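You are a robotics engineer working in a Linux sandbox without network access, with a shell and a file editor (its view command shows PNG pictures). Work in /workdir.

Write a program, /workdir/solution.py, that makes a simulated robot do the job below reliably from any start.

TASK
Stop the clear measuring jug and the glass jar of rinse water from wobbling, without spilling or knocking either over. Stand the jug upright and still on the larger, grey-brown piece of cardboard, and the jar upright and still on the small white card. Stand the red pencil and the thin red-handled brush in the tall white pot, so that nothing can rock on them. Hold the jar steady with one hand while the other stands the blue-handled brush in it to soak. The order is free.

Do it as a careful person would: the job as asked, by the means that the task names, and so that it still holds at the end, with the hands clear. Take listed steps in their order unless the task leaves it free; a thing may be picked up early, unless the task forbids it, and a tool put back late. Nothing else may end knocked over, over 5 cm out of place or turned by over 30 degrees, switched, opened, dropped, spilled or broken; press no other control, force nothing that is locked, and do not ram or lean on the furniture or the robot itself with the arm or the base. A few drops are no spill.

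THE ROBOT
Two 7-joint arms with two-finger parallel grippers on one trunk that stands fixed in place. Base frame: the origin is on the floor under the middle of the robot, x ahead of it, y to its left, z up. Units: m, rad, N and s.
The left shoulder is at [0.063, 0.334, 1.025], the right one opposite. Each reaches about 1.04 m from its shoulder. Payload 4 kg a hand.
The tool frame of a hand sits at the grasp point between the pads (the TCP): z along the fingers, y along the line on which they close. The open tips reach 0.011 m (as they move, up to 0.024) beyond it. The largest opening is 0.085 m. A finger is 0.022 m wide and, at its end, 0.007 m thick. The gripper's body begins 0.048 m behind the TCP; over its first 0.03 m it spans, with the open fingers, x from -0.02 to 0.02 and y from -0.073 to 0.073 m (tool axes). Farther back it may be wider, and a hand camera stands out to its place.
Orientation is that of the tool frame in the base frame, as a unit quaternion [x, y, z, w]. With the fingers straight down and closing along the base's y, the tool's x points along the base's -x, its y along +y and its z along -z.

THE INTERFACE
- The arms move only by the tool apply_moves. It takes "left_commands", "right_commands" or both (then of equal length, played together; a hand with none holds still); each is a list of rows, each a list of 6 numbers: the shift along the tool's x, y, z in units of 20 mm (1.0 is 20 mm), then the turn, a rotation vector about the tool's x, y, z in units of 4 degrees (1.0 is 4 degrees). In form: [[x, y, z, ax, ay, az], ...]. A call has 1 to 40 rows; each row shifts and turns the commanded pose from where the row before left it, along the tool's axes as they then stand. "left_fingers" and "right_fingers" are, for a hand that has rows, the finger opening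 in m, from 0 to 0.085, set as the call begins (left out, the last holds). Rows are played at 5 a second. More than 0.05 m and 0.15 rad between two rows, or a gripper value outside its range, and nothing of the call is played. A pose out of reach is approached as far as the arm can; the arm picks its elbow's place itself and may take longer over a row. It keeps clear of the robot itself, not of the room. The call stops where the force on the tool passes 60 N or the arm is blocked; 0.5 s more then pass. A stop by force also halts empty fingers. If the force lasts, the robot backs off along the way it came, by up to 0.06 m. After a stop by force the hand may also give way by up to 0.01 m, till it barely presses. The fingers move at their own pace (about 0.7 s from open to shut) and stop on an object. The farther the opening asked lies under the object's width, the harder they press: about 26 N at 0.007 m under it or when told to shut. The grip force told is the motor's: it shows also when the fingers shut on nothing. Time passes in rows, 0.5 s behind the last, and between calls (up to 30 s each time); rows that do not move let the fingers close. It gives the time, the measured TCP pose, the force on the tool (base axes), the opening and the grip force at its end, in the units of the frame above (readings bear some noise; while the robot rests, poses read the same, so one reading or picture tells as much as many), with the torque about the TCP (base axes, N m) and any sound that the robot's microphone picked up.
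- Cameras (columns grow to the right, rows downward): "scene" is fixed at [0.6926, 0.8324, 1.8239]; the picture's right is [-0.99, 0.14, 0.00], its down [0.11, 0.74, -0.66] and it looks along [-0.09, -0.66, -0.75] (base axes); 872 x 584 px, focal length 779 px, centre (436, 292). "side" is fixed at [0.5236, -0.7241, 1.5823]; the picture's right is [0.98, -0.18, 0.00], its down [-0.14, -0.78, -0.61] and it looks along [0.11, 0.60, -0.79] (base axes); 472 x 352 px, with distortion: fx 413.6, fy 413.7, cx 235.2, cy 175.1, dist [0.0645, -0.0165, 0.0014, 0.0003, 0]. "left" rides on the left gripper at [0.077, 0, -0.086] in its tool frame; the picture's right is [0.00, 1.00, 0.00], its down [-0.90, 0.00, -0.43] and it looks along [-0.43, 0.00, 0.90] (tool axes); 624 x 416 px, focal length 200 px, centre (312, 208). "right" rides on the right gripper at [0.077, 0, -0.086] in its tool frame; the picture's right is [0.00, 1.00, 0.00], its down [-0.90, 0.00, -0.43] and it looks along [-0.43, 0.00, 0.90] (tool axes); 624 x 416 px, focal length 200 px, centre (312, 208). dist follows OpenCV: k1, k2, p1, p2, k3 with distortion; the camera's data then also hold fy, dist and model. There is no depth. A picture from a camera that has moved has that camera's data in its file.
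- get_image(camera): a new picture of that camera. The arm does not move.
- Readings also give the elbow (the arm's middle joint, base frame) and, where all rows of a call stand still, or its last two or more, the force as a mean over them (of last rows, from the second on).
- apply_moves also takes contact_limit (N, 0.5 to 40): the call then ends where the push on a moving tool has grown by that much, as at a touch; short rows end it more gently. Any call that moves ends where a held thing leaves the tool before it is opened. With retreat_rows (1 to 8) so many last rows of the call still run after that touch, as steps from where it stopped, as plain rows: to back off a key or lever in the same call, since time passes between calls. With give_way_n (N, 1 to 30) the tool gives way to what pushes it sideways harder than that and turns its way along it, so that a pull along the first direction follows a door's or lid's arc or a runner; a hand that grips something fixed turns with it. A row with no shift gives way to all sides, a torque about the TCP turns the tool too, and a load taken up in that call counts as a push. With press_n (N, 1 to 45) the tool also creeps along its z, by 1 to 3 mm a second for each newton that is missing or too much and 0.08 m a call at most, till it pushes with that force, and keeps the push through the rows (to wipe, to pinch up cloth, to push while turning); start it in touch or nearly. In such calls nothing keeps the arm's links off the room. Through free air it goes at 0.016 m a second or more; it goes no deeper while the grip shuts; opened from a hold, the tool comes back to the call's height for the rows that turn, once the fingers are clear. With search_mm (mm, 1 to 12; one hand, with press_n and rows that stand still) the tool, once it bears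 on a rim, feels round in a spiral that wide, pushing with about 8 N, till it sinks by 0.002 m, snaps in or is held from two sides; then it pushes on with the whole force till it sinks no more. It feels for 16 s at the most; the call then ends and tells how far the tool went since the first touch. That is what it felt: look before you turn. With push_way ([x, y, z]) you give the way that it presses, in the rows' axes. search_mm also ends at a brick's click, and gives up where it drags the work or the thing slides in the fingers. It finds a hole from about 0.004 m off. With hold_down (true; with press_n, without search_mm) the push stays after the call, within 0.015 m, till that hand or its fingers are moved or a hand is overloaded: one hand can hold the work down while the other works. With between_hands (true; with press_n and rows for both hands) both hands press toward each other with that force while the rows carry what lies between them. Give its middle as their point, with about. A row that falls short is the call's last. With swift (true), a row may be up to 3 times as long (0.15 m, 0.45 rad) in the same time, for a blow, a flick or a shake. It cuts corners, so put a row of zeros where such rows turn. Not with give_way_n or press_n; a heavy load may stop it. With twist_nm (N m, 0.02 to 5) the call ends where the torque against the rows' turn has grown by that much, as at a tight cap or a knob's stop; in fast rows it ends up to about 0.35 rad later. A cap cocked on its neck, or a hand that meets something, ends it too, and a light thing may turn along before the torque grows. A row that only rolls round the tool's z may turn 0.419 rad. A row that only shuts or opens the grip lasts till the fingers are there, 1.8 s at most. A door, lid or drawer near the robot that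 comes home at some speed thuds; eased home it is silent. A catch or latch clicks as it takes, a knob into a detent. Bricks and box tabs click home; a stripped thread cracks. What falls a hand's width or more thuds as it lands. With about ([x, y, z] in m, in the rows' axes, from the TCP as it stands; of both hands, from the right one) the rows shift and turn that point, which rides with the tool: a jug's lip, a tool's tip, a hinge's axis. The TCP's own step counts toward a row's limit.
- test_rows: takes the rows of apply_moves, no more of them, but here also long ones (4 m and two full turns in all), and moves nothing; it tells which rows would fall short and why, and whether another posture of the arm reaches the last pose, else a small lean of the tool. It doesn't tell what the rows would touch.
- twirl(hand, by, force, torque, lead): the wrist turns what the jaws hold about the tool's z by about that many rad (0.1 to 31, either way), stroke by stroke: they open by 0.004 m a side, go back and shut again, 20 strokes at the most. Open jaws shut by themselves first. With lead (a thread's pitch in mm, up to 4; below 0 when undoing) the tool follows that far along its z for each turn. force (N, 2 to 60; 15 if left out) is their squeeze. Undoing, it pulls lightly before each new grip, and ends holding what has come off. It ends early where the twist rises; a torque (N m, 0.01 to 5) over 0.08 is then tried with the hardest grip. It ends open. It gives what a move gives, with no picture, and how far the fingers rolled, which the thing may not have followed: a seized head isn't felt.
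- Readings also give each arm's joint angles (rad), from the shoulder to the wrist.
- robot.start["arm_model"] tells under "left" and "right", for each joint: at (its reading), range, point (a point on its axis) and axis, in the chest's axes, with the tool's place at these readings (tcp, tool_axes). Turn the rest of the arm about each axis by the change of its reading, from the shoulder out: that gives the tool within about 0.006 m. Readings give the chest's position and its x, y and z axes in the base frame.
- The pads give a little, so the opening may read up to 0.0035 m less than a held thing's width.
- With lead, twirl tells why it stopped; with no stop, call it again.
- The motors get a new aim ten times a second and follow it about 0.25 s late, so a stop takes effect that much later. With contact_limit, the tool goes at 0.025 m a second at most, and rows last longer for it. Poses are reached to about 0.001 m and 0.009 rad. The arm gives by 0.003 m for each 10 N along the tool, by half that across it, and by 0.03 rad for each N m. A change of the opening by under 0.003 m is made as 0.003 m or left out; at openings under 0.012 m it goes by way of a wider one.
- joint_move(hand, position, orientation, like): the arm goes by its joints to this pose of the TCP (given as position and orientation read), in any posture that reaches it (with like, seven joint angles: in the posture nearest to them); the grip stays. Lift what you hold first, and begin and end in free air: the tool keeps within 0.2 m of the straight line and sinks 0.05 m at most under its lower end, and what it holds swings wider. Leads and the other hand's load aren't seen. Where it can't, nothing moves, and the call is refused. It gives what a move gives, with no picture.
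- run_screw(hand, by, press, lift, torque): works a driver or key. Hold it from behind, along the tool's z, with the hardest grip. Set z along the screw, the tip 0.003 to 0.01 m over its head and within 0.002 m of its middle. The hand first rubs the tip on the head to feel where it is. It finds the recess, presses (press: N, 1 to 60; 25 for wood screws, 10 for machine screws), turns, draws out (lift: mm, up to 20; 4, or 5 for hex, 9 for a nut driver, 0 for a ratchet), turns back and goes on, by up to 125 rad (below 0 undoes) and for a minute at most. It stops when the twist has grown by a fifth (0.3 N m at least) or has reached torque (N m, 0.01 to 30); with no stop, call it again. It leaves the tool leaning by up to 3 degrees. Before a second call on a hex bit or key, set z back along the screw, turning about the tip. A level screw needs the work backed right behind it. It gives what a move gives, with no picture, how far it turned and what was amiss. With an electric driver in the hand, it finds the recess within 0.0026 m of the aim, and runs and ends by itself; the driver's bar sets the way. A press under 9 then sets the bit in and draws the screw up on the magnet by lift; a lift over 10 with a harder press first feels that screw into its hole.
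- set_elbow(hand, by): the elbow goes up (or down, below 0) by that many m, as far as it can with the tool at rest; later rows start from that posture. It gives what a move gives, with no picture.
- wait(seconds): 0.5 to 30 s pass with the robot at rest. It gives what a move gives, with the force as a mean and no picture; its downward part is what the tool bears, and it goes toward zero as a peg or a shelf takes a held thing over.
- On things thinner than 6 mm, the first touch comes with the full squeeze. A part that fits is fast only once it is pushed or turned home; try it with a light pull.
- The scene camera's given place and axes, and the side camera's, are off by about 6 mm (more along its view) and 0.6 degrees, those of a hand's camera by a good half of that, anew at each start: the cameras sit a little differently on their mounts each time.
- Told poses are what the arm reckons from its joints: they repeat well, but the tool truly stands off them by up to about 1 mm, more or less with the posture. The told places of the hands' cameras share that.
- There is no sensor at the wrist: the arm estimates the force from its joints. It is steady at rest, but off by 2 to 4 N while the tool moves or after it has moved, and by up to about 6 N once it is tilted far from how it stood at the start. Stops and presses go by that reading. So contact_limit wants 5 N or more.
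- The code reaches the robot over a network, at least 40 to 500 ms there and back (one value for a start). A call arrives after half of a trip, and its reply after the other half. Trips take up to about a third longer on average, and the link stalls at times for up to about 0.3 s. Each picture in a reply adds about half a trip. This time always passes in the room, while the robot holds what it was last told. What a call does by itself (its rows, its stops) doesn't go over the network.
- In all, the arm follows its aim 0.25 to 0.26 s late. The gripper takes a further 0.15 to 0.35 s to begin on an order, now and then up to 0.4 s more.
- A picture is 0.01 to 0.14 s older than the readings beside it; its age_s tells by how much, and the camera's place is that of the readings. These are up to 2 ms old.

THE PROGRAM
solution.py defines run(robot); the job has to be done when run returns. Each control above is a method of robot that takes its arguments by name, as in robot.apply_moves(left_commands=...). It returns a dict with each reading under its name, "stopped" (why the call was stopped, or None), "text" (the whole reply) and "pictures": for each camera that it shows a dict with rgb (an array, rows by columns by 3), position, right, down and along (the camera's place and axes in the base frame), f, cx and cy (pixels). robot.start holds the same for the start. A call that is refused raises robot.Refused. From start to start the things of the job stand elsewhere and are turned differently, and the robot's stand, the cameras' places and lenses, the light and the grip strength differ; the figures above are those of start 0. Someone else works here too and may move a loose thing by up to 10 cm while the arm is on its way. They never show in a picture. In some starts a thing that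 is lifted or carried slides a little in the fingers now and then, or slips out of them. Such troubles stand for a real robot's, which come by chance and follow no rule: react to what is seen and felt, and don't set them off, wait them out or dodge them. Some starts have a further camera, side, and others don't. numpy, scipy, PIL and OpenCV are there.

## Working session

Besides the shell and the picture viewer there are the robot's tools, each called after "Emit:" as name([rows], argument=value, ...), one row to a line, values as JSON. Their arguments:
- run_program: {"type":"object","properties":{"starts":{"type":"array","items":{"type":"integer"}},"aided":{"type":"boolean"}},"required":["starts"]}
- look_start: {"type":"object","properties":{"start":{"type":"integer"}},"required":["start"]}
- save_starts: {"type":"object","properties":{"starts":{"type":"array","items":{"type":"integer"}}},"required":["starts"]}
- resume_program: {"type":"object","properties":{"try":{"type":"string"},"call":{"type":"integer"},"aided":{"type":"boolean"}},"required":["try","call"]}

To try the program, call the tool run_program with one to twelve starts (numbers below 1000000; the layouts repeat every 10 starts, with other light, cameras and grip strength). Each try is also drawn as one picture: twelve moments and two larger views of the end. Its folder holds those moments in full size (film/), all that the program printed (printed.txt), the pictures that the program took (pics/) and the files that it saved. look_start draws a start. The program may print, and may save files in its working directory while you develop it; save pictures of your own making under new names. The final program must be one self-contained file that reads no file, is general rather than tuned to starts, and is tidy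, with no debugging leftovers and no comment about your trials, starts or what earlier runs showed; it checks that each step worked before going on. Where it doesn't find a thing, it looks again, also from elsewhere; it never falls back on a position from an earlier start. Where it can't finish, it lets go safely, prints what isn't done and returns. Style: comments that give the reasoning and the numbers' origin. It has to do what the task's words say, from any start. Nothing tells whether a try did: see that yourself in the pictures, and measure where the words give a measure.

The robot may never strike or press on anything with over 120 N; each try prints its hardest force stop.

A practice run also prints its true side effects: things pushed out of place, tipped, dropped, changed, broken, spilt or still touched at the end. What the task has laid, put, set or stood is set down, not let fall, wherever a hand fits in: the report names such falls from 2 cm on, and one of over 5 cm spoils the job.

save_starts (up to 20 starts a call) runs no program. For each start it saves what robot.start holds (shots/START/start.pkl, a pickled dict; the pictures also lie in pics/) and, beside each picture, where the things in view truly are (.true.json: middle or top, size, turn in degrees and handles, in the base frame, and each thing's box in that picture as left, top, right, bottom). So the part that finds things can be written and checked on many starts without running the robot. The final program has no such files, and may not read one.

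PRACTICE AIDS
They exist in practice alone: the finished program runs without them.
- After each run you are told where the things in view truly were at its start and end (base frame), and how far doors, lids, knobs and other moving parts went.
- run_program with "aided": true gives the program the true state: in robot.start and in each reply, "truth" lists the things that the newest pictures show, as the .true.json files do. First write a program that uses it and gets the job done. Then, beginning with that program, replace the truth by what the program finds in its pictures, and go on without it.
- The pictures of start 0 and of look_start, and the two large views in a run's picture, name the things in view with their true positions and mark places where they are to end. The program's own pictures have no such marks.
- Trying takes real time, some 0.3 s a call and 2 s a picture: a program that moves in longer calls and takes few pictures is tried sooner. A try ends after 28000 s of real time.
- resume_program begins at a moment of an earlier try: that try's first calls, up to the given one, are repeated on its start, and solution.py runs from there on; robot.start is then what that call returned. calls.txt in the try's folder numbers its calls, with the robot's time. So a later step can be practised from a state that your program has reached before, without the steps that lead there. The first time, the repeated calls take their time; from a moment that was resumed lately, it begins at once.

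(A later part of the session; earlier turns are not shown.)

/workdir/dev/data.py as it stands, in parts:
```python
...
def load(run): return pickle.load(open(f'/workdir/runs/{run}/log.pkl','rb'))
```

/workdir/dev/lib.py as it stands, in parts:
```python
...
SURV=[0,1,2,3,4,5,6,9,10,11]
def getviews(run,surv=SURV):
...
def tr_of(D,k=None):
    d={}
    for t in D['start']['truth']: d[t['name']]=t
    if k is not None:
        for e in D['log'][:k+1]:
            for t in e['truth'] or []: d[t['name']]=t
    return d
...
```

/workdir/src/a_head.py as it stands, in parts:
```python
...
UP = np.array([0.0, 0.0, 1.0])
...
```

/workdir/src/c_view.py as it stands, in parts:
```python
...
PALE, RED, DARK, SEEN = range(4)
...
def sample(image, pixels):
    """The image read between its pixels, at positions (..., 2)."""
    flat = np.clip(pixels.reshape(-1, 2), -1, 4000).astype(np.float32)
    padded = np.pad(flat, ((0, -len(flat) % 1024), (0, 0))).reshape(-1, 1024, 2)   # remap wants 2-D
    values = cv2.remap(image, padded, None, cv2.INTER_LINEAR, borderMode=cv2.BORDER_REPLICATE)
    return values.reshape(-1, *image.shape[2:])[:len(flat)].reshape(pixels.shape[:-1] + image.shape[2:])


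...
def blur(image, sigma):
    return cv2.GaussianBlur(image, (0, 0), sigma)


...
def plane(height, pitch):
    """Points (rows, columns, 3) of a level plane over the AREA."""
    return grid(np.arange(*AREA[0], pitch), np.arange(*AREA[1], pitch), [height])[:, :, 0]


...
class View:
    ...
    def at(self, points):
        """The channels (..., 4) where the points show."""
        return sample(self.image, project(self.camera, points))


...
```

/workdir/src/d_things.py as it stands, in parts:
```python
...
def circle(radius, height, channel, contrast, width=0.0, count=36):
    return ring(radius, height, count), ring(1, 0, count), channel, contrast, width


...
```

```bash
cd /workdir; cat src/c_view.py src/d_things.py
```

```text
# ---------------------------------------------------------------- pictures

# Channels of a View. Logarithms of colour ratios stay the same in light and in shade.
PALE, RED, DARK, SEEN = range(4)
# The part of the table that the arms can reach, in x and y.
AREA = np.array([[0.28, 1.10], [-0.64, 0.64]])


def sample(image, pixels):
    """The image read between its pixels, at positions (..., 2)."""
    flat = np.clip(pixels.reshape(-1, 2), -1, 4000).astype(np.float32)
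    padded = np.pad(flat, ((0, -len(flat) % 1024), (0, 0))).reshape(-1, 1024, 2)   # remap wants 2-D
    values = cv2.remap(image, padded, None, cv2.INTER_LINEAR, borderMode=cv2.BORDER_REPLICATE)
    return values.reshape(-1, *image.shape[2:])[:len(flat)].reshape(pixels.shape[:-1] + image.shape[2:])


def project(camera, points):
    """The pixel positions of points (..., 3)."""
    axes = np.float32([camera["right"], camera["down"], camera["along"]])
    local = (points.reshape(-1, 3).astype(np.float32) - np.float32(camera["position"])) @ axes.T
    scale = np.float32(camera["f"]) / np.maximum(local[:, 2:], np.float32(1e-3))
    centre = np.float32([camera["cx"] - 0.5, camera["cy"] - 0.5])   # counted from pixel middles
    return (local[:, :2] * scale + centre).reshape(points.shape[:-1] + (2,))


def blur(image, sigma):
    return cv2.GaussianBlur(image, (0, 0), sigma)


def grid(*axes):
    return np.stack(np.meshgrid(*axes, indexing="ij"), axis=-1)


def plane(height, pitch):
    """Points (rows, columns, 3) of a level plane over the AREA."""
    return grid(np.arange(*AREA[0], pitch), np.arange(*AREA[1], pitch), [height])[:, :, 0]


def climb(score, start, steps, rounds=4):
    """The best of score (rows of parameters -> values) near start, by a pattern search whose
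    steps halve. A parameter with no step stays as it is."""
    best, steps = np.array(start, float), np.array(steps, float)
    moves = np.array(list(itertools.product(*[(0, -1, 1) if s else (0,) for s in steps])))
    moves = moves[np.abs(moves).sum(axis=1) <= 2]
    for _ in range(rounds):
        for _ in range(12):
            values = score(best + moves * steps)
            if values.argmax() == 0:
                break
            best = best + moves[values.argmax()] * steps
        steps /= 2
    return best, float(values.max())


class View:
    """A hand camera's picture, as channels that tell the things from the yellow wood."""

    def __init__(self, picture, hand, tool, balls):
        """balls: centres and radii round the camera's own hand, and round the other arm."""
        self.picture, self.hand, self.tool, self.balls = picture, hand, tool, balls
        r, g, b = np.moveaxis(np.log(blur(picture["rgb"].astype(np.float32), 0.7) + 8), 2, 0)
        self.image = np.dstack([b - (r + g) / 2, r - g, -(r + g + b) / 3, np.ones_like(r)])

    def mounted(self, error):
        """Correct the camera for how it sits on its mount (shift and turn in the tool frame),
        and mark what the robot hides."""
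        told, R = self.picture, self.tool[:3, :3]
        turn = Rotation.from_rotvec(R @ error[3:])
        self.position = told["position"] + R @ error[:3]
        self.camera = c = dict(told, position=self.position,
                               **{k: turn.apply(told[k]) for k in ("right", "down", "along")})
        down, right = np.indices(self.image.shape[:2], np.float32)[..., None] + 0.5
        rays = unit(c["f"] * c["along"] + (right - c["cx"]) * c["right"] + (down - c["cy"]) * c["down"])
        own, other = (self.covered(rays.astype(np.float32), *balls) for balls in self.balls)
        hidden = np.maximum.accumulate(own, axis=0) | other   # the hand fills all below its outline
        hidden[[0, -1]] = hidden[:, [0, -1]] = True
        self.image[..., SEEN] = ~hidden
        return self

    def covered(self, rays, centres, radii):
        to = centres - self.position
        distance = np.linalg.norm(to, axis=1)
        apart = distance > radii + 0.02   # leaves out the camera's own housing
        return (rays @ np.float32(to[apart].T) > np.sqrt(distance[apart] ** 2 - radii[apart] ** 2)).any(axis=2)

    def at(self, points):
        """The channels (..., 4) where the points show."""
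        return sample(self.image, project(self.camera, points))


def shift_from_fingers(views):
    """How far a hand's camera sits from its told place. The open pads (as pictured: 19 mm
    wide, 8 mm thick) are colourless against the wood in the mean of its pictures, and their
    outline stands where the camera's true place puts it."""
    rgb = np.mean([view.picture["rgb"] for view in views], axis=0).astype(np.float32)
    yellow = blur(rgb[..., :2].mean(axis=2) - rgb[..., 2], 0.7)
    x, y, z = 0.0095, OPEN / 2, finger_reach(OPEN)
    corners = np.array([(x, y + 0.008, z - 0.005), (x, y + 0.008, z), (x, y, z), (-x, y, z), (-x, y, z - 0.033)])
    share = np.linspace(0.15, 0.85, 8)[:, None]
    edge = np.vstack([a + share * (b - a) for a, b in zip(corners, corners[1:])])
    outward = np.repeat([(0, 1, 0), (0, 0, 1), (0, -1, 0), (0, -1, 0)], len(share), axis=0) * 0.0007
    edge, outward = (np.vstack([v, v * (1, -1, 1)]) for v in (edge, outward))

    def contrast(shifts):
        outer, inner = (sample(yellow, project(views[0].picture, transform(views[0].tool, side - shifts[:, None])))
                        for side in (edge + outward, edge - outward))
        return np.tanh((outer - inner) / 40).mean(axis=1)

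    shifts = grid(*[np.arange(-0.012, 0.0121, 0.0008)] * 3).reshape(-1, 3)   # over three times the told error
    return climb(contrast, shifts[contrast(shifts).argmax()], [0.0004] * 3)[0]


def grain_matches(views, table):
    """Rows (view, view, point, point): where two views put the same scratch or spot of the
    table top, found by tracking between their maps of that plane."""
    pitch, window = 0.0015, (25, 25)
    points, maps, matches = plane(table, pitch), [], []
    for view in views:
        channels = view.at(points)
        detail = channels[..., DARK] - blur(channels[..., DARK], 4)
        detail /= np.sqrt(blur(detail ** 2, 6) + 1e-4)
        maps.append((np.uint8(np.clip(128 + 40 * detail, 0, 255)),
                     cv2.erode(np.uint8(channels[..., SEEN] > 0.99), np.ones(window))))
    for (i, (first, seen_first)), (j, (second, seen_second)) in itertools.combinations(enumerate(maps), 2):
        spots = cv2.goodFeaturesToTrack(first, 150, 0.05, 15, mask=seen_first & seen_second, blockSize=11)
        if spots is None:
            continue
        tracked = cv2.calcOpticalFlowPyrLK(first, second, spots, None, winSize=window, maxLevel=1)[0]
        for a, b in zip(spots[:, 0], tracked[:, 0]):
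            if np.abs(a - b).max() < 10 and cv2.matchTemplate(
                    cv2.getRectSubPix(first, window, a), cv2.getRectSubPix(second, window, b),
                    cv2.TM_CCOEFF_NORMED)[0, 0] > 0.7:
                matches.append([i, j] + [c for p in (a, b) for c in (*(AREA[:, 0] + p[::-1] * pitch), table)])
    return np.array(matches)


def calibrate(views):
    """The mounting error of each hand's camera and the height of the table, such that all
    views agree on the table top and the fingers stay where they are seen."""
    hands = ("left", "right")
    shifts = np.array([shift_from_fingers([v for v in views if v.hand == hand]) for hand in hands])
    hand = np.array([hands.index(view.hand) for view in views])
    tools = np.array([view.tool[:3, :3] for view in views])
    for view, h in zip(views, hand):
        view.mounted(np.r_[shifts[h], 0, 0, 0])
    places = np.array([view.position for view in views])
    desk = 0.75   # the usual height of a desk; only where the search begins
    matches = grain_matches(views, desk)
    to_fingertips = np.array([-0.068, 0, 0.097])   # from the camera, in the tool frame

    def residuals(mm):
        change, table = mm[:12].reshape(2, 6) / 1000, desk + mm[12] / 1000
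        hits = []
        for k, point in ((matches[:, 0].astype(int), matches[:, 2:5]), (matches[:, 1].astype(int), matches[:, 5:])):
            shift, turn = (np.einsum("nij,nj->ni", tools[k], c[hand[k]]) for c in (change[:, :3], change[:, 3:]))
            origin, ray = places[k] + shift, point - places[k]
            ray = ray + np.cross(turn, ray)
            hits.append(origin[:, :2] + ray[:, :2] * (table - origin[:, 2:]) / ray[:, 2:])
        fingers = change[:, :3] + np.cross(change[:, 3:], to_fingertips)
        # The fingers' outline is as sure as some thirty matches.
        return 1000 * np.r_[(hits[0] - hits[1]).ravel(), np.tile(fingers.ravel(), 30)]

    mm = least_squares(residuals, np.zeros(13), loss="cauchy", f_scale=0.5).x
    errors = mm[:12].reshape(2, 6) / 1000 + np.pad(shifts, ((0, 0), (0, 3)))
    return dict(zip(hands, errors)), desk + mm[12] / 1000


class Template:
    """A thing's outline in its own frame, as parts (points, normals, channel, contrast, width).
    Without a width a part is an edge, and the channel is higher by about the contrast behind
    it than before it. With one it is a line that stands out so against both sides."""

    def __init__(self, *parts):
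        rows = np.float32([(*point, *(sign * normal), channel, contrast, width)
                           for points, normals, channel, contrast, width in parts
                           for sign in ((1, -1) if width else (1,))
                           for point, normal in zip(points, np.broadcast_to(normals, np.shape(points)))])
        self.points, self.normals = rows[:, :3], rows[:, 3:6]
        self.channel, self.contrast, self.width = rows[:, 6].astype(int), rows[:, 7], rows[:, 8:]

    def fit(self, views, poses, spread=0.0):
        """For a stack of poses, how well the views bear the outline out: about 0.75 if all of
        it shows as due, 0 by chance. The channels are read spread away from each edge, which
        is the misplacement that is put up with, and never less than 1.5 pixels."""
        poses, index = np.float32(poses), np.arange(len(self.points))
        marks = transform(poses, self.points[::len(index) // 4])
        total, weight, nearest = np.zeros((3, len(poses)))
        for view in views:
            shown = view.at(marks)[..., SEEN].any(axis=1)
            if not shown.any():
                continue
            pixel = np.linalg.norm(marks[shown].mean(axis=1) - view.position, axis=1) / view.camera["f"]
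            step = np.float32(max(spread, 1.5 * np.median(pixel)))
            inner = view.at(transform(poses[shown], self.points - self.normals * step * (self.width == 0)))
            outer = view.at(transform(poses[shown], self.points + self.normals * (step + self.width / 2)))
            seen = inner[..., SEEN] * outer[..., SEEN]
            rise = (inner[:, index, self.channel] - outer[:, index, self.channel]) / self.contrast
            # A strong edge counts little more than a due one; near views count for more.
            near = pixel ** -2
            total[shown] += near * (seen * rise / (0.3 + np.abs(rise))).mean(axis=1)
            weight[shown] += near * seen.mean(axis=1)
            nearest[shown] = np.maximum(nearest[shown], near)
        return total / np.maximum(weight, 0.6 * nearest + 1)   # what is mostly hidden is not borne out


# ---------------------------------------------------------------- the things
# Sizes and contrasts are as measured in calibrated close pictures of each thing.
# A thing's place is a row: x, y, height of its lowest point, yaw, lean to x, lean to y.

def circle(radius, height, channel, contrast, width=0.0, count=36):
    return ring(radius, height, count), ring(1, 0, count), channel, contrast, width


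def segment(start, end, count, normal, channel, contrast, width=0.0):
    return np.linspace(start, end, count), np.array(normal, float), channel, contrast, width


def offsets(x=(0,), y=(0,), height=(0,), yaw=(0,), lean_x=(0,), lean_y=(0,)):
    return grid(x, y, height, yaw, lean_x, lean_y).reshape(-1, 6).astype(float)


class Kind:
    """How one thing looks and how it is searched for. The search begins on a grid of that
    pitch; each stage (template, spread, offsets, keep) tries the offsets on the places that
    the stage before has kept, and the best are then refined with those steps."""

    def __init__(self, name, outline, sure, pitch, stages, steps, foot=0.0):
        self.name, self.outline, self.sure, self.foot = name, outline, sure, foot
        self.pitch, self.stages, self.steps = pitch, stages, steps

    def poses(self, places):
        lean = np.radians(np.column_stack([-places[:, 5], places[:, 4], np.zeros(len(places))]))
        T = np.tile(np.eye(4), (len(places), 1, 1))
        T[:, :3, :3] = (Rotation.from_rotvec(lean) * Rotation.from_rotvec(np.radians(places[:, 3:4]) * UP)).as_matrix()
        T[:, :3, 3] = places[:, :3] + self.foot * np.sin(np.linalg.norm(lean, axis=1))[:, None] * UP
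        return T

    def pose(self, place):
        return self.poses(place[None])[0]

    def fit(self, template, views, places, spread=0.0):
        return np.concatenate([template.fit(views, self.poses(part), spread)
                               for part in np.array_split(places, 1 + len(places) // 5000)])

    def refine(self, views, place, steps=None):
        for spread in (0.003, 0.0):
            place, score = climb(lambda p: self.fit(self.outline, views, p, spread), place, steps or self.steps)
        return place, score

    def search(self, views, table, area=AREA):
        """Likely places in the area with their scores, the best first."""
        places = offsets(np.arange(*area[0], self.pitch), np.arange(*area[1], self.pitch), [table])
        for template, spread, tries, keep in self.stages:
            places = (places[:, None] + tries).reshape(-1, 6)
            scores = self.fit(template, views, places, spread)
            order = np.argsort(-scores)
            # Only the best of each small cell is kept, so that one false blob can't fill the list.
            cells = np.round(places[order, :2] / (4 * self.pitch))
            places = places[order[np.sort(np.unique(cells, axis=0, return_index=True)[1])[:keep]]]
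        return sorted((self.refine(views, place) for place in places), key=lambda found: -found[1])


def sheet(name, length, width, contrast):
    """A flat card: paler than the wood along all four sides."""
    def sides(count):
        x, y, z = length / 2, width / 2, 0.001
        return Template(*[part for s in (1, -1) for part in (
            segment((-0.9 * x, s * y, z), (0.9 * x, s * y, z), count, (0, s, 0), PALE, contrast),
            segment((s * x, -0.85 * y, z), (s * x, 0.85 * y, z), count, (s, 0, 0), PALE, contrast))])

    blob = Template(circle(0.55 * length, 0, PALE, contrast, count=12))
    return Kind(name, sides(10), 0.45, 0.006,
                [(blob, 0.3 * length, offsets(), 40),
                 (sides(4), 0.007, offsets(x=np.arange(-2, 3) * 0.007, y=np.arange(-2, 3) * 0.007,
                                           yaw=np.arange(0, 180, 10)), 3)],
                [0.003, 0.003, 0, 3, 0, 0])


class Stick(Kind):
    """A pencil or brush. Its x runs from the end that goes down into the pot or jar, at 0, to
    its length. Bands are (from, to, width, channel, contrast); the longest is the handle."""

    def __init__(self, name, length, thickness, bands):
        self.length, self.thickness = length, thickness
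        parts = []
        for start, end, width, channel, contrast in bands:
            count = max(3, int((end - start) / 0.007))
            parts.append(segment((start + 0.003, 0, 0), (end - 0.003, 0, 0), count, (0, 1, 0), channel, contrast, width))
            parts += [segment((x, -0.001, 0), (x, 0.001, 0), 3, (s, 0, 0), channel, contrast)
                      for x, s in ((start, -1), (end, 1))]
        start, end, width, channel, contrast = max(bands, key=lambda band: band[1] - band[0])
        spot = Template((np.zeros((4, 3)), heading(np.arange(0, 180, 45)), channel, contrast, width))
        line = Template(segment((-0.04, 0, 0), (0.04, 0, 0), 8, (0, 1, 0), channel, contrast, width))
        outline = Template(*parts)
        super().__init__(name, outline, 0.36, 0.0025,
                         [(spot, 0.003, offsets(), 150), (line, 0.003, offsets(yaw=np.arange(0, 180, 3)), 12)],
                         [0.0015, 0.0015, 0, 1, 0, 0])

    def search(self, views, table, area=AREA):
        return super().search(views, table + self.thickness / 2, area)

    def refine(self, views, place, steps=None):
        """The place is somewhere along the stick, either way round: slide to where the bands fit."""
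        tries = np.array([place + np.r_[-slide * heading(place[3] + turn), turn, 0, 0]
                          for turn in (-2, 0, 2, 178, 180, 182) for slide in np.arange(-0.01, self.length, 0.003)])
        return super().refine(views, tries[self.fit(self.outline, views, tries, 0.003).argmax()], steps)


CARDBOARD = sheet("cardboard", 0.150, 0.090, 0.15)
CARD = sheet("white card", 0.110, 0.070, 0.35)

# The pencil goes in eraser first and the thin brush handle first, which spares point and hairs.
PENCIL = Stick("pencil", 0.172, 0.0075, [(0.008, 0.022, 0.007, PALE, 0.2), (0.022, 0.156, 0.007, RED, 0.25)])
THIN_BRUSH = Stick("thin brush", 0.189, 0.006, [(0.0, 0.137, 0.005, RED, 0.3), (0.137, 0.169, 0.005, PALE, 0.2),
                                                (0.169, 0.187, 0.003, DARK, 0.3)])
BLUE_BRUSH = Stick("blue brush", 0.253, 0.008, [(0.0, 0.032, 0.010, RED, -0.3), (0.032, 0.048, 0.008, PALE, 0.2),
                                                (0.048, 0.253, 0.007, PALE, 0.5)])

POT_RADIUS, POT_HEIGHT = 0.030, 0.125
POT_OUTLINE = Template(circle(POT_RADIUS + 0.001, POT_HEIGHT, PALE, 0.3), circle(0.0255, POT_HEIGHT, DARK, 0.4),
                       circle(0.029, POT_HEIGHT, DARK, -0.3, 0.003, count=18))
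POT = Kind("pot", POT_OUTLINE, 0.38, 0.004, [(POT_OUTLINE, 0.004, offsets(), 4)], [0.002, 0.002, 0, 0, 0, 0])

# The jar shows by the dark ring of its lip and by its green water.
JAR_RADIUS, JAR_HEIGHT = 0.032, 0.085
JAR_OUTLINE = Template(circle(0.028, JAR_HEIGHT, DARK, 0.3, 0.002), circle(0.031, 0.028, RED, -0.15))
JAR = Kind("jar", JAR_OUTLINE, 0.33, 0.004,
           [(Template(circle(0.031, 0.028, RED, -0.15, count=16)), 0.005, offsets(), 12),
            (JAR_OUTLINE, 0.0, offsets(x=np.arange(-4, 5) * 0.002, y=np.arange(-4, 5) * 0.002), 4)],
           [0.002, 0.002, 0, 0, 0, 0], foot=JAR_RADIUS)

# The jug is nearly invisible, but its bottom, rim and handle are a little less yellow than
# the wood behind them. Its x points to the spout.
JUG_FOOT, JUG_RIM, JUG_HEIGHT = 0.049, 0.059, 0.145
JUG_BOTTOM = circle(JUG_FOOT, 0.004, PALE, 0.1)
SPOUT = 0.012 * np.clip(1 - np.abs((np.arange(48) * 7.5 + 180) % 360 - 180) / 40, 0, 1)[:, None] ** 1.5
JUG_OUTLINE = Template(
    JUG_BOTTOM, (ring(JUG_RIM, JUG_HEIGHT, 48) + SPOUT * ring(1, 0, 48), ring(1, 0, 48), PALE, 0.05, 0.002),
    *[segment((-0.066, s * 0.0105, 0.14), (-0.088, s * 0.0105, 0.14), 8, (0, s, 0), PALE, 0.08) for s in (1, -1)])
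LEANS = np.arange(-12, 12.1, 1.0)
JUG = Kind("jug", JUG_OUTLINE, 0.3, 0.005,
           [(Template(JUG_BOTTOM), 0.005, offsets(), 6),
            (Template(JUG_BOTTOM), 0.0, offsets(x=np.arange(-3, 4) * 0.0015, y=np.arange(-3, 4) * 0.0015), 4),
            (Template(circle(JUG_RIM, JUG_HEIGHT, PALE, 0.05, 0.002)), 0.0, offsets(lean_x=LEANS, lean_y=LEANS), 4),
            (JUG_OUTLINE, 0.0, offsets(yaw=np.arange(0, 360, 4)), 3)],
           [0.002, 0.002, 0, 4, 1, 1], foot=JUG_FOOT)
```

```bash
cd /workdir; cat dev/lib.py dev/data.py dev/t_det.py dev/survey_only.py mont.py
```

```text
from data import *
import glob,os,time
exec(''.join(open(f).read() for f in sorted(glob.glob('/workdir/src/[a-y]_*.py'))))
class FakeRobot:
    def __init__(s,start): s.start=start
def rawviews(D):
    rob=FakeRobot(D['start']); arms={n:Arm(rob,n,D['start']) for n in('left','right')}
    out=[]
    for e in D['log']:
        n=e['cam']; o='left' if n=='right' else 'right'
        hb=hand_balls(e['w'][n]); c,r=arms[o].balls(e['q'][o][None],e['w'][o])
        out.append(View(e['pic'],n,e['tool'],((transform(e['tool'],hb[:,:3]),hb[:,3]),(c[0],r))))
    return out
SURV=[0,1,2,3,4,5,6,9,10,11]
def getviews(run,surv=SURV):
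    D=load(run); V=rawviews(D); f=f'/workdir/runs/{run}/cal.pkl'
    f='/workdir/dev/cache/'+run+'.pkl'; os.makedirs('/workdir/dev/cache',exist_ok=True)
    if 'cal' in D: errs,table=D['cal']
    elif os.path.exists(f): errs,table=pickle.load(open(f,'rb'))
    else:
        errs,table=calibrate([V[i] for i in surv]); pickle.dump((errs,table),open(f,'wb'))
    for v in V: v.mounted(errs[v.hand])
    return D,V,table,errs
def tr_of(D,k=None):
    d={}
    for t in D['start']['truth']: d[t['name']]=t
    if k is not None:
        for e in D['log'][:k+1]:
            for t in e['truth'] or []: d[t['name']]=t
    return d
def ypose(c,yaw): return pose(c,Rotation.from_euler('z',yaw,degrees=True).as_matrix())
def rgb_at(v,P): return sample(v.picture['rgb'],project(v.camera,P))[...,::-1]
import pickle,sys,numpy as np,cv2
sys.path.insert(0,'/workdir')
def load(run): return pickle.load(open(f'/workdir/runs/{run}/log.pkl','rb'))
from lib import *
NAMES={'measuring jug':JUG,'cardboard test panel':CARDBOARD,'white name card':CARD,'rinse jar':JAR,'brush pot':POT,'pencil':PENCIL,'round paint brush':THIN_BRUSH,'flat paint brush':BLUE_BRUSH}
def errof(k,place,t):
    T=k.pose(place)
    if isinstance(k,Stick): c=transform(T,np.array([[k.length/2,0,0]]))[0]; yaw=place[3]+(180 if k is BLUE_BRUSH else 0); dy=(yaw-t['yaw']+180)%360-180
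    elif k is JUG: c=transform(T,np.array([[-0.015,0,.0725]]))[0]; dy=(place[3]+180-t['yaw']+180)%360-180
    else: c=T[:3,3]; dy=(place[3]-t['yaw']+90)%180-90 if k in(CARD,CARDBOARD) else 0
    e=(c[:2]-t['centre'][:2])*1000
    return f"{e[0]:.1f},{e[1]:.1f},{dy:.0f}"+(f" tilt{np.hypot(*place[4:]):.1f}/{t['tilt']}" if k is JUG else '')
if __name__=='__main__':
  only=sys.argv[1:] 
  for n,k in NAMES.items():
    if only and not any(o in n for o in only): continue
    out=[];t0=time.time()
    for s in range(10):
        D,V,table,_=getviews(f'006_start{s}'); tr=tr_of(D)
        r=k.search([V[i] for i in (SURV if s<9 else SURV[:7])],table)
        far=[sc for p,sc in r if np.linalg.norm(p[:2]-r[0][0][:2])>.04]
        out.append(f"[{errof(k,r[0][0],tr[n])} {r[0][1]:.2f}/{max(far,default=0):.2f}]")
    print(n,round((time.time()-t0)/10,1),'s',' '.join(out),flush=True)
import pickle
def run(robot):
    rd=dict(robot.start)
    arms={n:Arm(robot,n,rd) for n in ('left','right')}
    log=[]
    def rec(n,rep):
        log.append(dict(cam=n,pic=rep['pictures'][n],tool=arms[n].pose,q={k:a.joints for k,a in arms.items()},w={k:a.opening for k,a in arms.items()},truth=rep.get('truth')))
    def snap(n):
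        rep=robot.get_image(camera=n); rd.update(rep); rec(n,rep)
    def go(a,T):
        q,e=a.solve(T[None],REST[None],50,REST)
        try: a.swing(q[0])
        except Setback as ex: print(ex,e,T[:3,3])
    for n in arms: rec(n,robot.start)
    for a in arms.values(): go(a,aimed([0.42,0.40*a.side,1.12],0,75)); snap(a.name)
    tr={t['name']:t for t in robot.start['truth']}
    for n,a in arms.items():
        for x,y,z,p in ((0.50,0.13,1.06,80),(0.76,0.13,1.06,65),(0.68,0.38,1.06,75)):
            go(a,aimed([x,y*a.side,z],0,p)); snap(n)
        if n=='left':
            c=np.array(tr['measuring jug']['centre'])
            go(a,aimed([c[0]-0.01,c[1]+0.04,0.98],-90,85)); snap(n)
            go(a,aimed([c[0]-0.05,c[1]+0.02,0.96],-90,80)); snap(n)
        else:
            c=np.array(tr['rinse jar']['centre'])
            go(a,aimed([c[0]-0.05,c[1],0.93],0,60)); snap(n)
            c=np.array(tr['brush pot']['centre'])
            go(a,aimed([c[0]-0.03,c[1],1.0],0,80)); snap(n)
        go(a,aimed([0.42,0.40*a.side,1.12],0,75))
    pickle.dump(dict(log=log,start={k:v for k,v in robot.start.items() if k!='pictures'}),open('log.pkl','wb'))
import sys,cv2,numpy as np
def mont(files,out='pics/z.png',cols=2,w=872):
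    ims=[]
    for f in files:
        im=cv2.imread(f) if isinstance(f,str) else f
        h=int(w*2/3); im=cv2.resize(im,(w,h),interpolation=cv2.INTER_CUBIC if im.shape[1]<w else cv2.INTER_AREA)
        if isinstance(f,str): cv2.putText(im,f.split('/')[-1],(5,15),0,0.5,(0,255,255),1)
        ims.append(im)
    while len(ims)%cols: ims.append(np.zeros_like(ims[0]))
    cv2.imwrite(out,np.vstack([np.hstack(ims[i:i+cols]) for i in range(0,len(ims),cols)]))
if __name__=='__main__':
    a=sys.argv[1:]; cols=2; w=872
    if a[0].startswith('-'): cols,w=map(int,a[0][1:].split('x')); a=a[1:]
    mont(a,cols=cols,w=w)
```

View /workdir/start0/pics/000_scene.png

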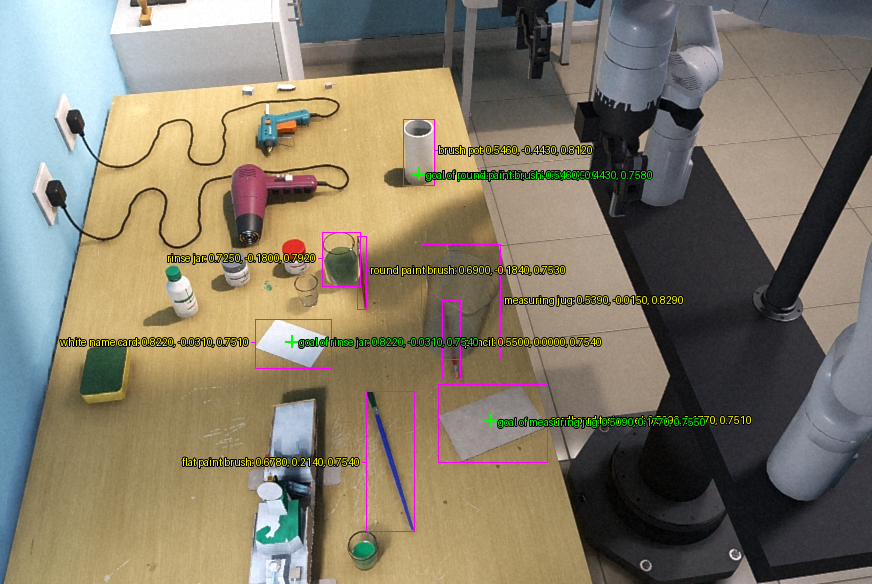

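```bash
cd /workdir; cat > dev/t_tr.py <<'E'
from lib import *
for s in range(10):
    D=load(f'006_start{s}'); tr=tr_of(D,len(D['log'])-1) ; tr0=tr_of(D)
    print(s,' | '.join(f"{n[:9]} {t['centre'][0]:.3f},{t['centre'][1]:.3f},{t['yaw']:.0f}" for n,t in {**tr,**tr0}.items() if n in ('measuring jug','cardboard test panel','white name card','rinse jar','brush pot','pencil','round paint brush','flat paint brush')))
print({n:(t['centre'],t['size']) for n,t in tr.items()})
E
cd dev; python3 t_tr.py; cd ..; python3 mont.py -3x600 runs/006_start3/pics/*_left.png; ls runs/006_start3/pics
```

```text
0 measuring 0.539,-0.015,-90 | cardboard 0.509,0.177,-164 | rinse jar 0.725,-0.180,-90 | white nam 0.822,-0.031,148 | pencil 0.550,0.000,-90 | brush pot 0.546,-0.443,65 | round pai 0.690,-0.184,-90 | flat pain 0.678,0.214,-81
1 measuring 0.489,-0.065,-90 | cardboard 0.429,0.111,175 | rinse jar 0.675,-0.230,-90 | white nam 0.729,-0.044,4 | pencil 0.500,-0.050,-90 | brush pot 0.444,-0.339,29 | round pai 0.640,-0.234,-90 | flat pain 0.586,0.230,101
2 measuring 0.439,-0.015,-90 | cardboard 0.433,0.360,-112 | rinse jar 0.625,-0.180,-90 | white nam 0.845,0.018,-146 | pencil 0.450,0.000,-90 | brush pot 0.483,-0.443,75 | round pai 0.590,-0.184,-90 | flat pain 0.623,0.096,-90
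3 measuring 0.539,0.035,-90 | cardboard 0.528,0.265,23 | rinse jar 0.725,-0.130,-90 | white nam 0.953,0.044,-6 | pencil 0.550,0.050,-90 | brush pot 0.502,-0.258,-68 | round pai 0.690,-0.134,-90 | flat pain 0.710,0.236,83
4 measuring 0.489,-0.015,-90 | cardboard 0.443,0.335,18 | rinse jar 0.675,-0.180,-90 | white nam 0.895,-0.022,-100 | pencil 0.500,0.000,-90 | brush pot 0.424,-0.290,-86 | round pai 0.640,-0.184,-90 | flat pain 0.623,0.379,97
5 measuring 0.489,-0.065,-90 | cardboard 0.494,0.315,65 | rinse jar 0.675,-0.230,-90 | white nam 0.633,-0.067,-171 | pencil 0.500,-0.050,-90 | brush pot 0.458,-0.448,139 | round pai 0.640,-0.234,-90 | flat pain 0.650,0.114,100
6 measuring 0.539,-0.015,-90 | cardboard 0.501,0.202,167 | rinse jar 0.725,-0.180,-90 | white nam 0.780,-0.026,-171 | pencil 0.550,0.000,-90 | brush pot 0.646,-0.369,-23 | round pai 0.690,-0.184,-90 | flat pain 0.645,0.312,95
7 measuring 0.439,-0.065,-90 | cardboard 0.409,0.115,-172 | rinse jar 0.625,-0.230,-90 | white nam 0.762,-0.024,175 | pencil 0.450,-0.050,-90 | brush pot 0.474,-0.358,-99 | round pai 0.590,-0.234,-90 | flat pain 0.547,0.133,106
8 measuring 0.489,-0.015,-90 | cardboard 0.419,0.207,76 | rinse jar 0.675,-0.180,-90 | white nam 0.845,-0.044,129 | pencil 0.500,0.000,-90 | brush pot 0.410,-0.370,34 | round pai 0.640,-0.184,-90 | flat pain 0.636,0.117,103
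9 measuring 0.439,-0.015,-90 | cardboard 0.400,0.250,98 | rinse jar 0.625,-0.180,-90 | white nam 0.804,-0.058,-86 | pencil 0.450,0.000,-90 | brush pot 0.532,-0.265,-99 | round pai 0.590,-0.184,-90 | flat pain 0.626,0.033,16
000_left.json
000_left.png
000_right.json
000_right.png
000_scene.json
000_scene.png
000_side.json
000_side.png
004_left.json
004_left.png
008_right.json
008_right.png
010_left.json
010_left.png
013_left.json
013_left.png
015_left.json
015_left.png
018_left.json
018_left.png
020_left.json
020_left.png
024_right.json
024_right.png
026_right.json
026_right.png
029_right.json
029_right.png
031_right.json
031_right.png
034_right.json
034_right.pngTraceback (most recent call last):
  File "/workdir/dev/t_tr.py", line 5, in <module>
    print({n:(t['centre'],t['size']) for n,t in tr.items()})
                          ~^^^^^^^^
KeyError: 'size'
```

```bash
cd /workdir/dev; cat > t_carve0.py <<'E'
from lib import *
import sys
ims=[]
for s in map(int,sys.argv[1:]):
    D,V,table,_=getviews(f'006_start{s}')
    P=plane(table,0.004)
    row=[]
    for i in (0,1,4,5,10):
        v=V[i]; c=v.at(P); seen=c[...,SEEN]>.99
        med=np.median(c[seen&(P[...,0]>0.45)&(P[...,0]<1.0)],axis=0)
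        d=c-med
        im=np.dstack([128+d[...,PALE]*400,128+0*d[...,DARK],128+d[...,RED]*600]); im[~seen]=0
        row.append(np.uint8(np.clip(im,0,255))[::-1,::-1])
    ims.append(np.hstack(row))
cv2.imwrite('../pics/z.png',np.vstack(ims))
print(np.round(np.array(D['start']['arm_model']['left']['range']),2).tolist())
print({n:(t['centre'],t.get('size'),t.get('foot_top_z')) for n,t in tr_of(D,13).items()})
E
python3 t_carve0.py 0 3 5 8
```

```text
[[-3.05, 3.05], [-2.2, 2.2], [-3.05, 3.05], [0.03, 2.53], [-3.05, 3.05], [-2.04, 2.04], [-3.05, 3.05]]
{'measuring jug': ([0.489, -0.015, 0.829], [0.173, 0.12, 0.145], [0.748, 0.909]), 'cardboard test panel': ([0.419, 0.207, 0.751], [0.15, 0.09, 0.002], [0.75, 0.752]), 'rinse jar': ([0.675, -0.18, 0.792], [0.064, 0.064, 0.085], [0.75, 0.835]), 'white name card': ([0.845, -0.044, 0.751], [0.11, 0.07, 0.002], [0.75, 0.751]), 'pencil': ([0.5, 0.0, 0.754], [0.172, 0.008, 0.008], [0.75, 0.758]), 'brush pot': ([0.41, -0.37, 0.812], [0.06, 0.06, 0.125], [0.75, 0.875]), 'round paint brush': ([0.64, -0.184, 0.753], [0.188, 0.006, 0.006], [0.75, 0.756]), 'flat paint brush': ([0.636, 0.117, 0.754], [0.253, 0.011, 0.008], [0.749, 0.758]), 'red flag': ([0.784, 0.312, 0.938], [0.014, 0.003, 0.043], [0.916, 0.959]), 'shot glass of paint': ([0.679, 0.374, 0.775], [0.043, 0.042, 0.05], [0.75, 0.8]), 'cardboard ship': ([0.785, 0.334, 0.843], [0.422, 0.14, 0.186], [0.75, 0.936]), 'gun turret': ([0.793, 0.421, 0.849], None, None), 'empty shot glass': ([0.74, -0.125, 0.775], [0.043, 0.042, 0.05], [0.75, 0.8]), 'green paint bottle cap': ([0.96, -0.135, 0.85], [0.024, 0.024, 0.013], [0.843, 0.856]), 'green paint bottle': ([0.96, -0.135, 0.801], [0.04, 0.04, 0.103], [0.75, 0.853]), 'red paint pot cap': ([0.76, -0.215, 0.798], [0.043, 0.043, 0.011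], [0.792, 0.803]), 'red paint pot': ([0.76, -0.215, 0.775], [0.044, 0.044, 0.05], [0.75, 0.8]), 'grey paint pot cap': ([0.87, -0.2, 0.798], [0.043, 0.043, 0.011], [0.792, 0.803]), 'grey paint pot': ([0.87, -0.2, 0.775], [0.044, 0.044, 0.05], [0.75, 0.8]), 'dryer switch': ([0.765, -0.416, 0.8], None, None), 'hair dryer': ([0.786, -0.373, 0.778], [0.173, 0.19, 0.07], [0.726, 0.829]), 'glue gun switch': ([0.81, -0.638, 0.781], None, None)}
```

View /workdir/pics/z.png

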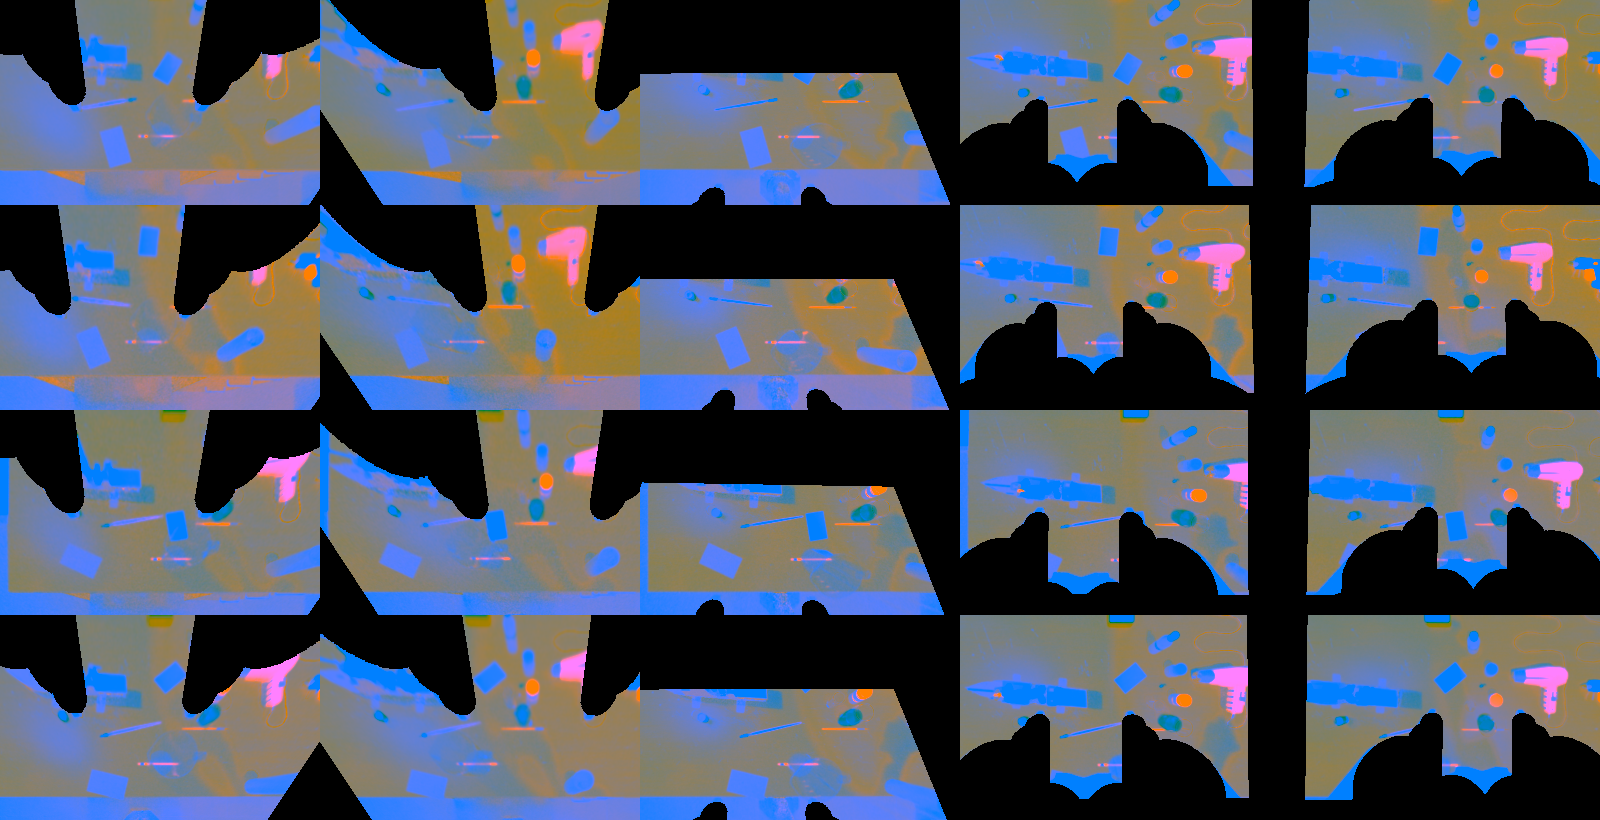

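```bash
cd /workdir/dev; cat > t_mask.py <<'E'
from lib import *
D,V,table,_=getviews('006_start3')
ims=[]
for i in (5,10):
    v=V[i]; im=v.picture['rgb'][...,::-1].copy(); m=np.uint8(v.image[...,SEEN]>0)
    im=cv2.resize(im,None,fx=1.4,fy=1.4); m=cv2.resize(m,None,fx=1.4,fy=1.4)
    cv2.drawContours(im,cv2.findContours(m,cv2.RETR_LIST,1)[0],-1,(0,0,255),1); ims.append(im)
cv2.imwrite('../pics/z.png',np.hstack(ims))
E
python3 t_mask.py
```

```text
(no output)
```

View /workdir/pics/z.png

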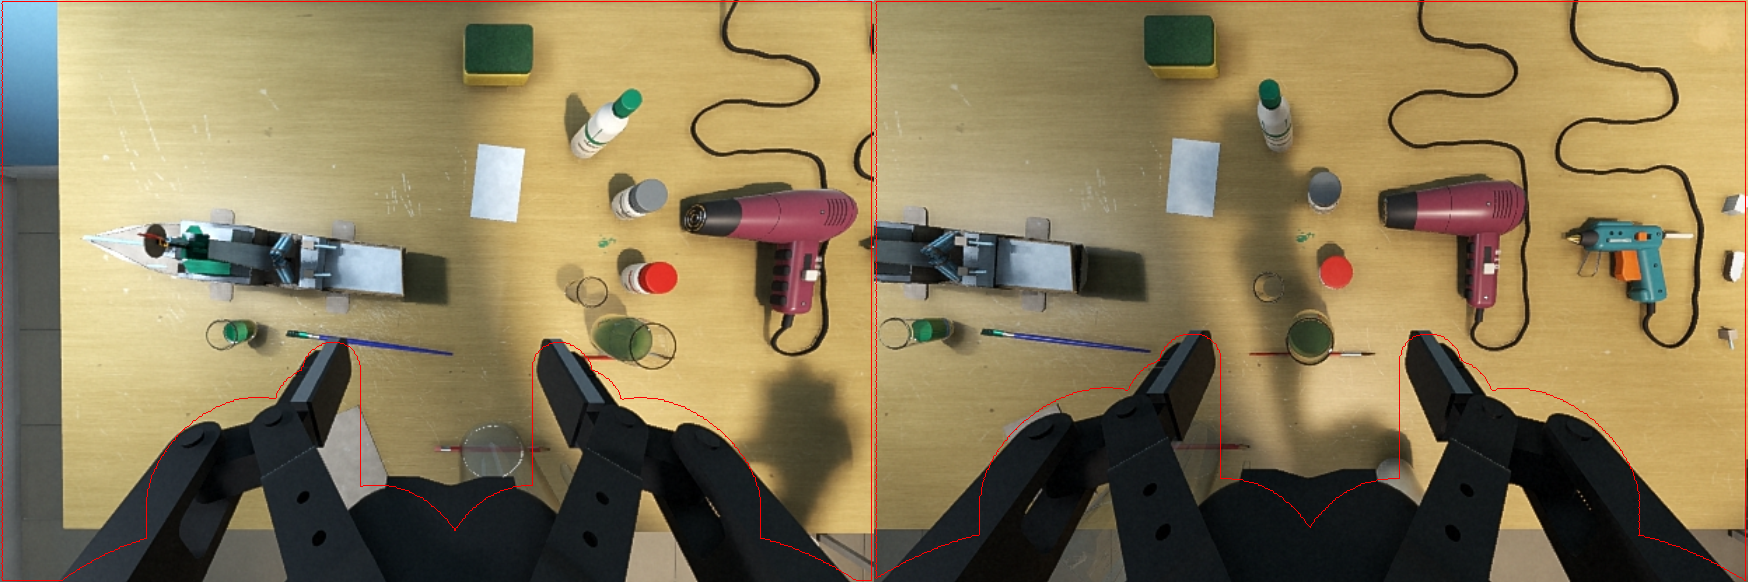

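```bash
cd /workdir; python3 - <<'E'
p='src/c_view.py'; s=open(p).read()
s=s.replace('''        hidden = np.maximum.accumulate(own, axis=0) | other   # the hand fills all below its outline
        hidden[[0, -1]] = hidden[:, [0, -1]] = True
        self.image[..., SEEN] = ~hidden
''','''        palm = down[..., 0] - c["cy"] > 0.58 * c["f"]   # begins 30 degrees below the camera's axis
        hidden = np.maximum.accumulate(own, axis=0) | palm | other   # the hand fills all below its outline
        self.image[..., SEEN] = ndimage.binary_erosion(~hidden, iterations=3)
''')
open(p,'w').write(s)
E
cd dev; cat > t_carve.py <<'E'
from lib import *
import sys
def bare_maps(views,table,pitch):
    P=plane(table,pitch); out=[]
    for v in views:
        c=v.at(P); seen=c[...,SEEN]>.99
        w=np.ones((41,41),np.uint8)
        pale=np.where(seen,c[...,PALE],9).astype(np.float32)
        wood=cv2.dilate(cv2.erode(blur(pale,1.0),w),w)
        red=c[...,RED]-np.median(c[...,RED][seen])
        odd=(pale-wood>0.14)|(np.abs(red)>0.12)|(c[...,PALE]-np.median(c[...,PALE][seen])>0.5)
        odd=ndimage.binary_dilation(ndimage.binary_closing(odd&seen,iterations=2))
        out.append((seen,odd))
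    return out
ims=[]
for s in map(int,sys.argv[1:]):
    D,V,table,_=getviews(f'006_start{s}')
    B=bare_maps([V[i] for i in (0,1,4,5,10)],table,0.004)
    ims.append(np.hstack([np.uint8(seen*(100+155*odd))[::-1,::-1] for seen,odd in B]))
cv2.imwrite('../pics/z.png',np.vstack(ims))
E
python3 t_carve.py 0 3 5 8
```

```text
(no output)
```

View /workdir/pics/z.png

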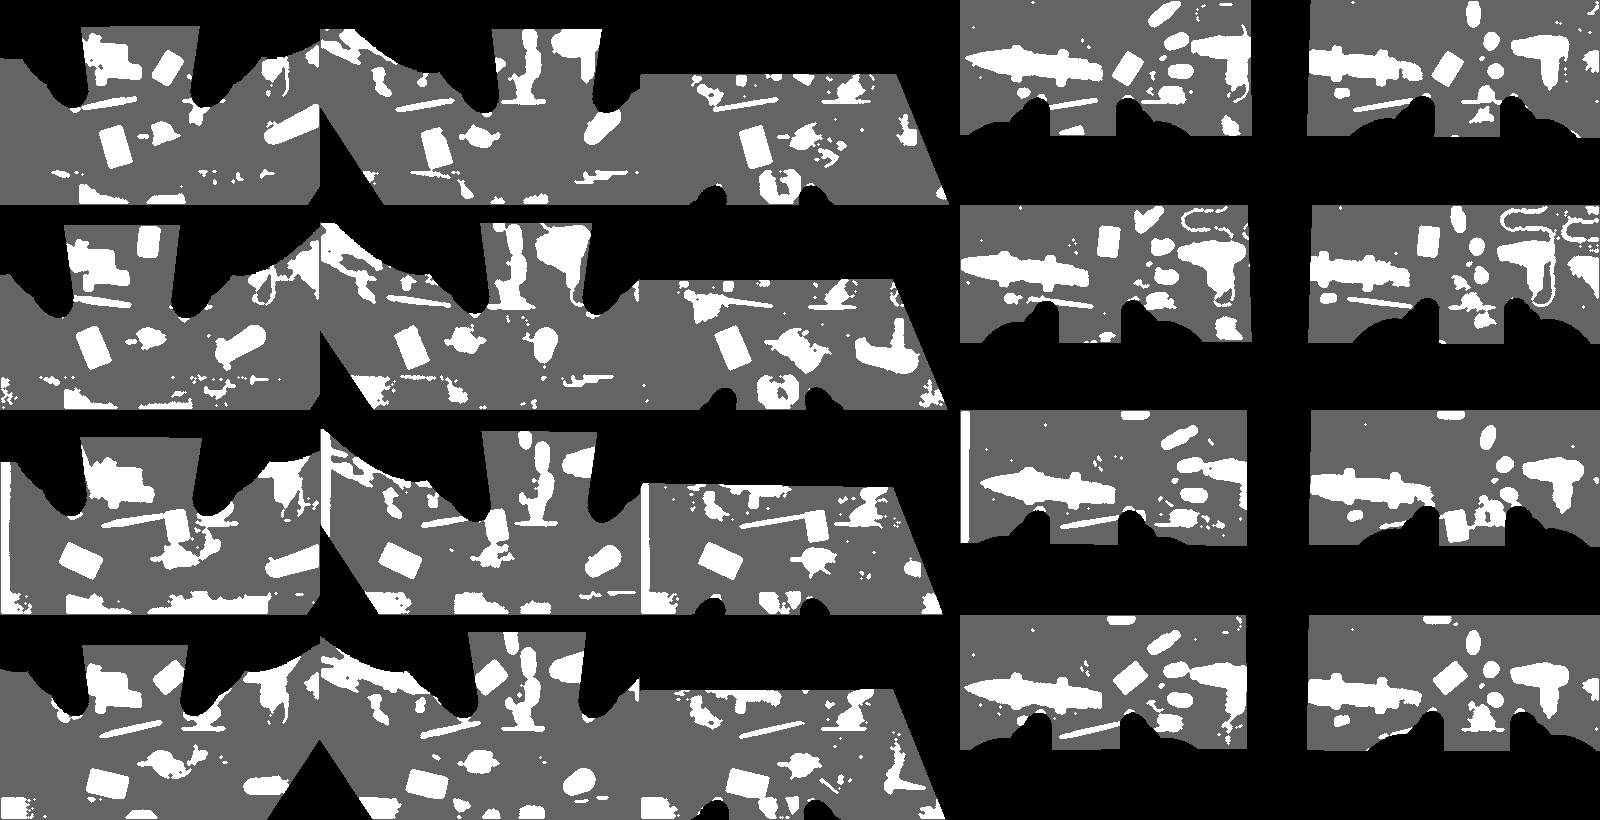

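```bash
cd /workdir; cat > src/e_clutter.py <<'E'


def silhouettes(view, points):
    """For a map of the table's plane: where the view shows it, and where it shows something
    other than wood. The wood's own paleness, which sheen and shade change slowly, is what is
    left when all that is narrower than 0.16 m has been wiped out."""
    channels = view.at(points)
    seen = channels[..., SEEN] > 0.99
    pale, red = (np.where(seen, channels[..., c] - np.median(channels[seen, c]), 0) for c in (PALE, RED))
    wood = ndimage.grey_opening(blur(pale, 1), size=41)
    odd = (pale - wood > 0.13) | (np.abs(red) > 0.12) | (pale > 0.4)
    return seen, ndimage.binary_dilation(ndimage.binary_closing(odd, iterations=2)) & seen, seen & (pale < 0.15)


def carve(views, table, known):
    """Points on whatever else stands on the table, and points of bare table. Space is free
    where the views look through it onto wood. known: points on the things of the job."""
    pitch = 0.004
    points = plane(table, pitch)
    seen, odd, yellow = np.swapaxes([silhouettes(view, points) for view in views], 0, 1)
    wood = ndimage.binary_opening(yellow.sum(axis=0) > seen.sum(axis=0) / 2, iterations=2)
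    labels = ndimage.label(wood)[0]
    hull = cv2.convexHull(np.int32(np.argwhere(labels == np.bincount(labels[wood]).argmax())[:, ::-1]))
    top = ndimage.binary_erosion(cv2.fillConvexPoly(np.zeros(wood.shape, np.uint8), hull, 1), iterations=3)

    feet = points[::2, ::2][top[::2, ::2]]
    voxels = feet[:, None] + np.arange(0.004, 0.25, 0.008)[:, None] * UP
    looks, hits = np.zeros((2,) + voxels.shape[:2])
    for view, maps in zip(views, np.float32(np.stack([seen, odd], axis=-1))):
        eye = view.position
        behind = eye[:2] + (voxels[..., :2] - eye[:2]) * (eye[2] - table) / (eye[2] - voxels[..., 2:])
        cells = (behind - AREA[:, 0]) / pitch + 1
        values = sample(np.pad(maps, ((1, 1), (1, 1), (0, 0))), cells[..., ::-1]) > 0.5
        looks, hits = looks + values[..., 0], hits + values[..., 1]
    # One view in five may be wrong, and nothing floats.
    solid = np.logical_and.accumulate((hits >= 2) & (hits >= 0.8 * looks), axis=1)
    return voxels, solid, feet
E
cd dev; cat > t_carve.py <<'E'
from lib import *
import sys
ims=[]
for s in map(int,sys.argv[1:]):
    D,V,table,_=getviews(f'006_start{s}'); t0=time.time()
    vox,solid,feet=carve([V[i] for i in SURV],table,None); print(time.time()-t0)
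    h=solid.sum(1)*0.008
    im=np.zeros((103,160,3),np.uint8); ij=np.round((feet[:,:2]-AREA[:,0])/0.008).astype(int)
    im[ij[:,0],ij[:,1]]=cv2.applyColorMap(np.uint8(h/0.25*255),cv2.COLORMAP_TURBO)[:,0]
    im=cv2.resize(im[::-1,::-1],None,fx=5,fy=5,interpolation=0)
    for n,t in tr_of(D,13).items():
        if t.get('foot_top_z'):
            c=((AREA[:,1]-t['centre'][:2])/0.008*5).astype(int); k=np.linalg.norm(feet[:,:2]-t['centre'][:2],axis=1)<0.02
            if t['foot_top_z'][1]>0.78 and 'cap' not in n and k.any(): cv2.putText(im,f"{(t['foot_top_z'][1]-.75)*100:.0f}/{h[k].max()*100:.0f}",(c[1]+14,c[0]),0,0.45,(255,255,255),1); cv2.circle(im,(c[1],c[0]),2,(255,255,255),-1)
    ims.append(im)
cv2.imwrite('../pics/z.png',np.vstack([np.hstack(ims[i:i+2]) for i in range(0,len(ims),2)]))
E
python3 t_carve.py 0 3 5 8
```

```text
0.2741413116455078
0.2708568572998047
0.25498223304748535
0.2826981544494629
```

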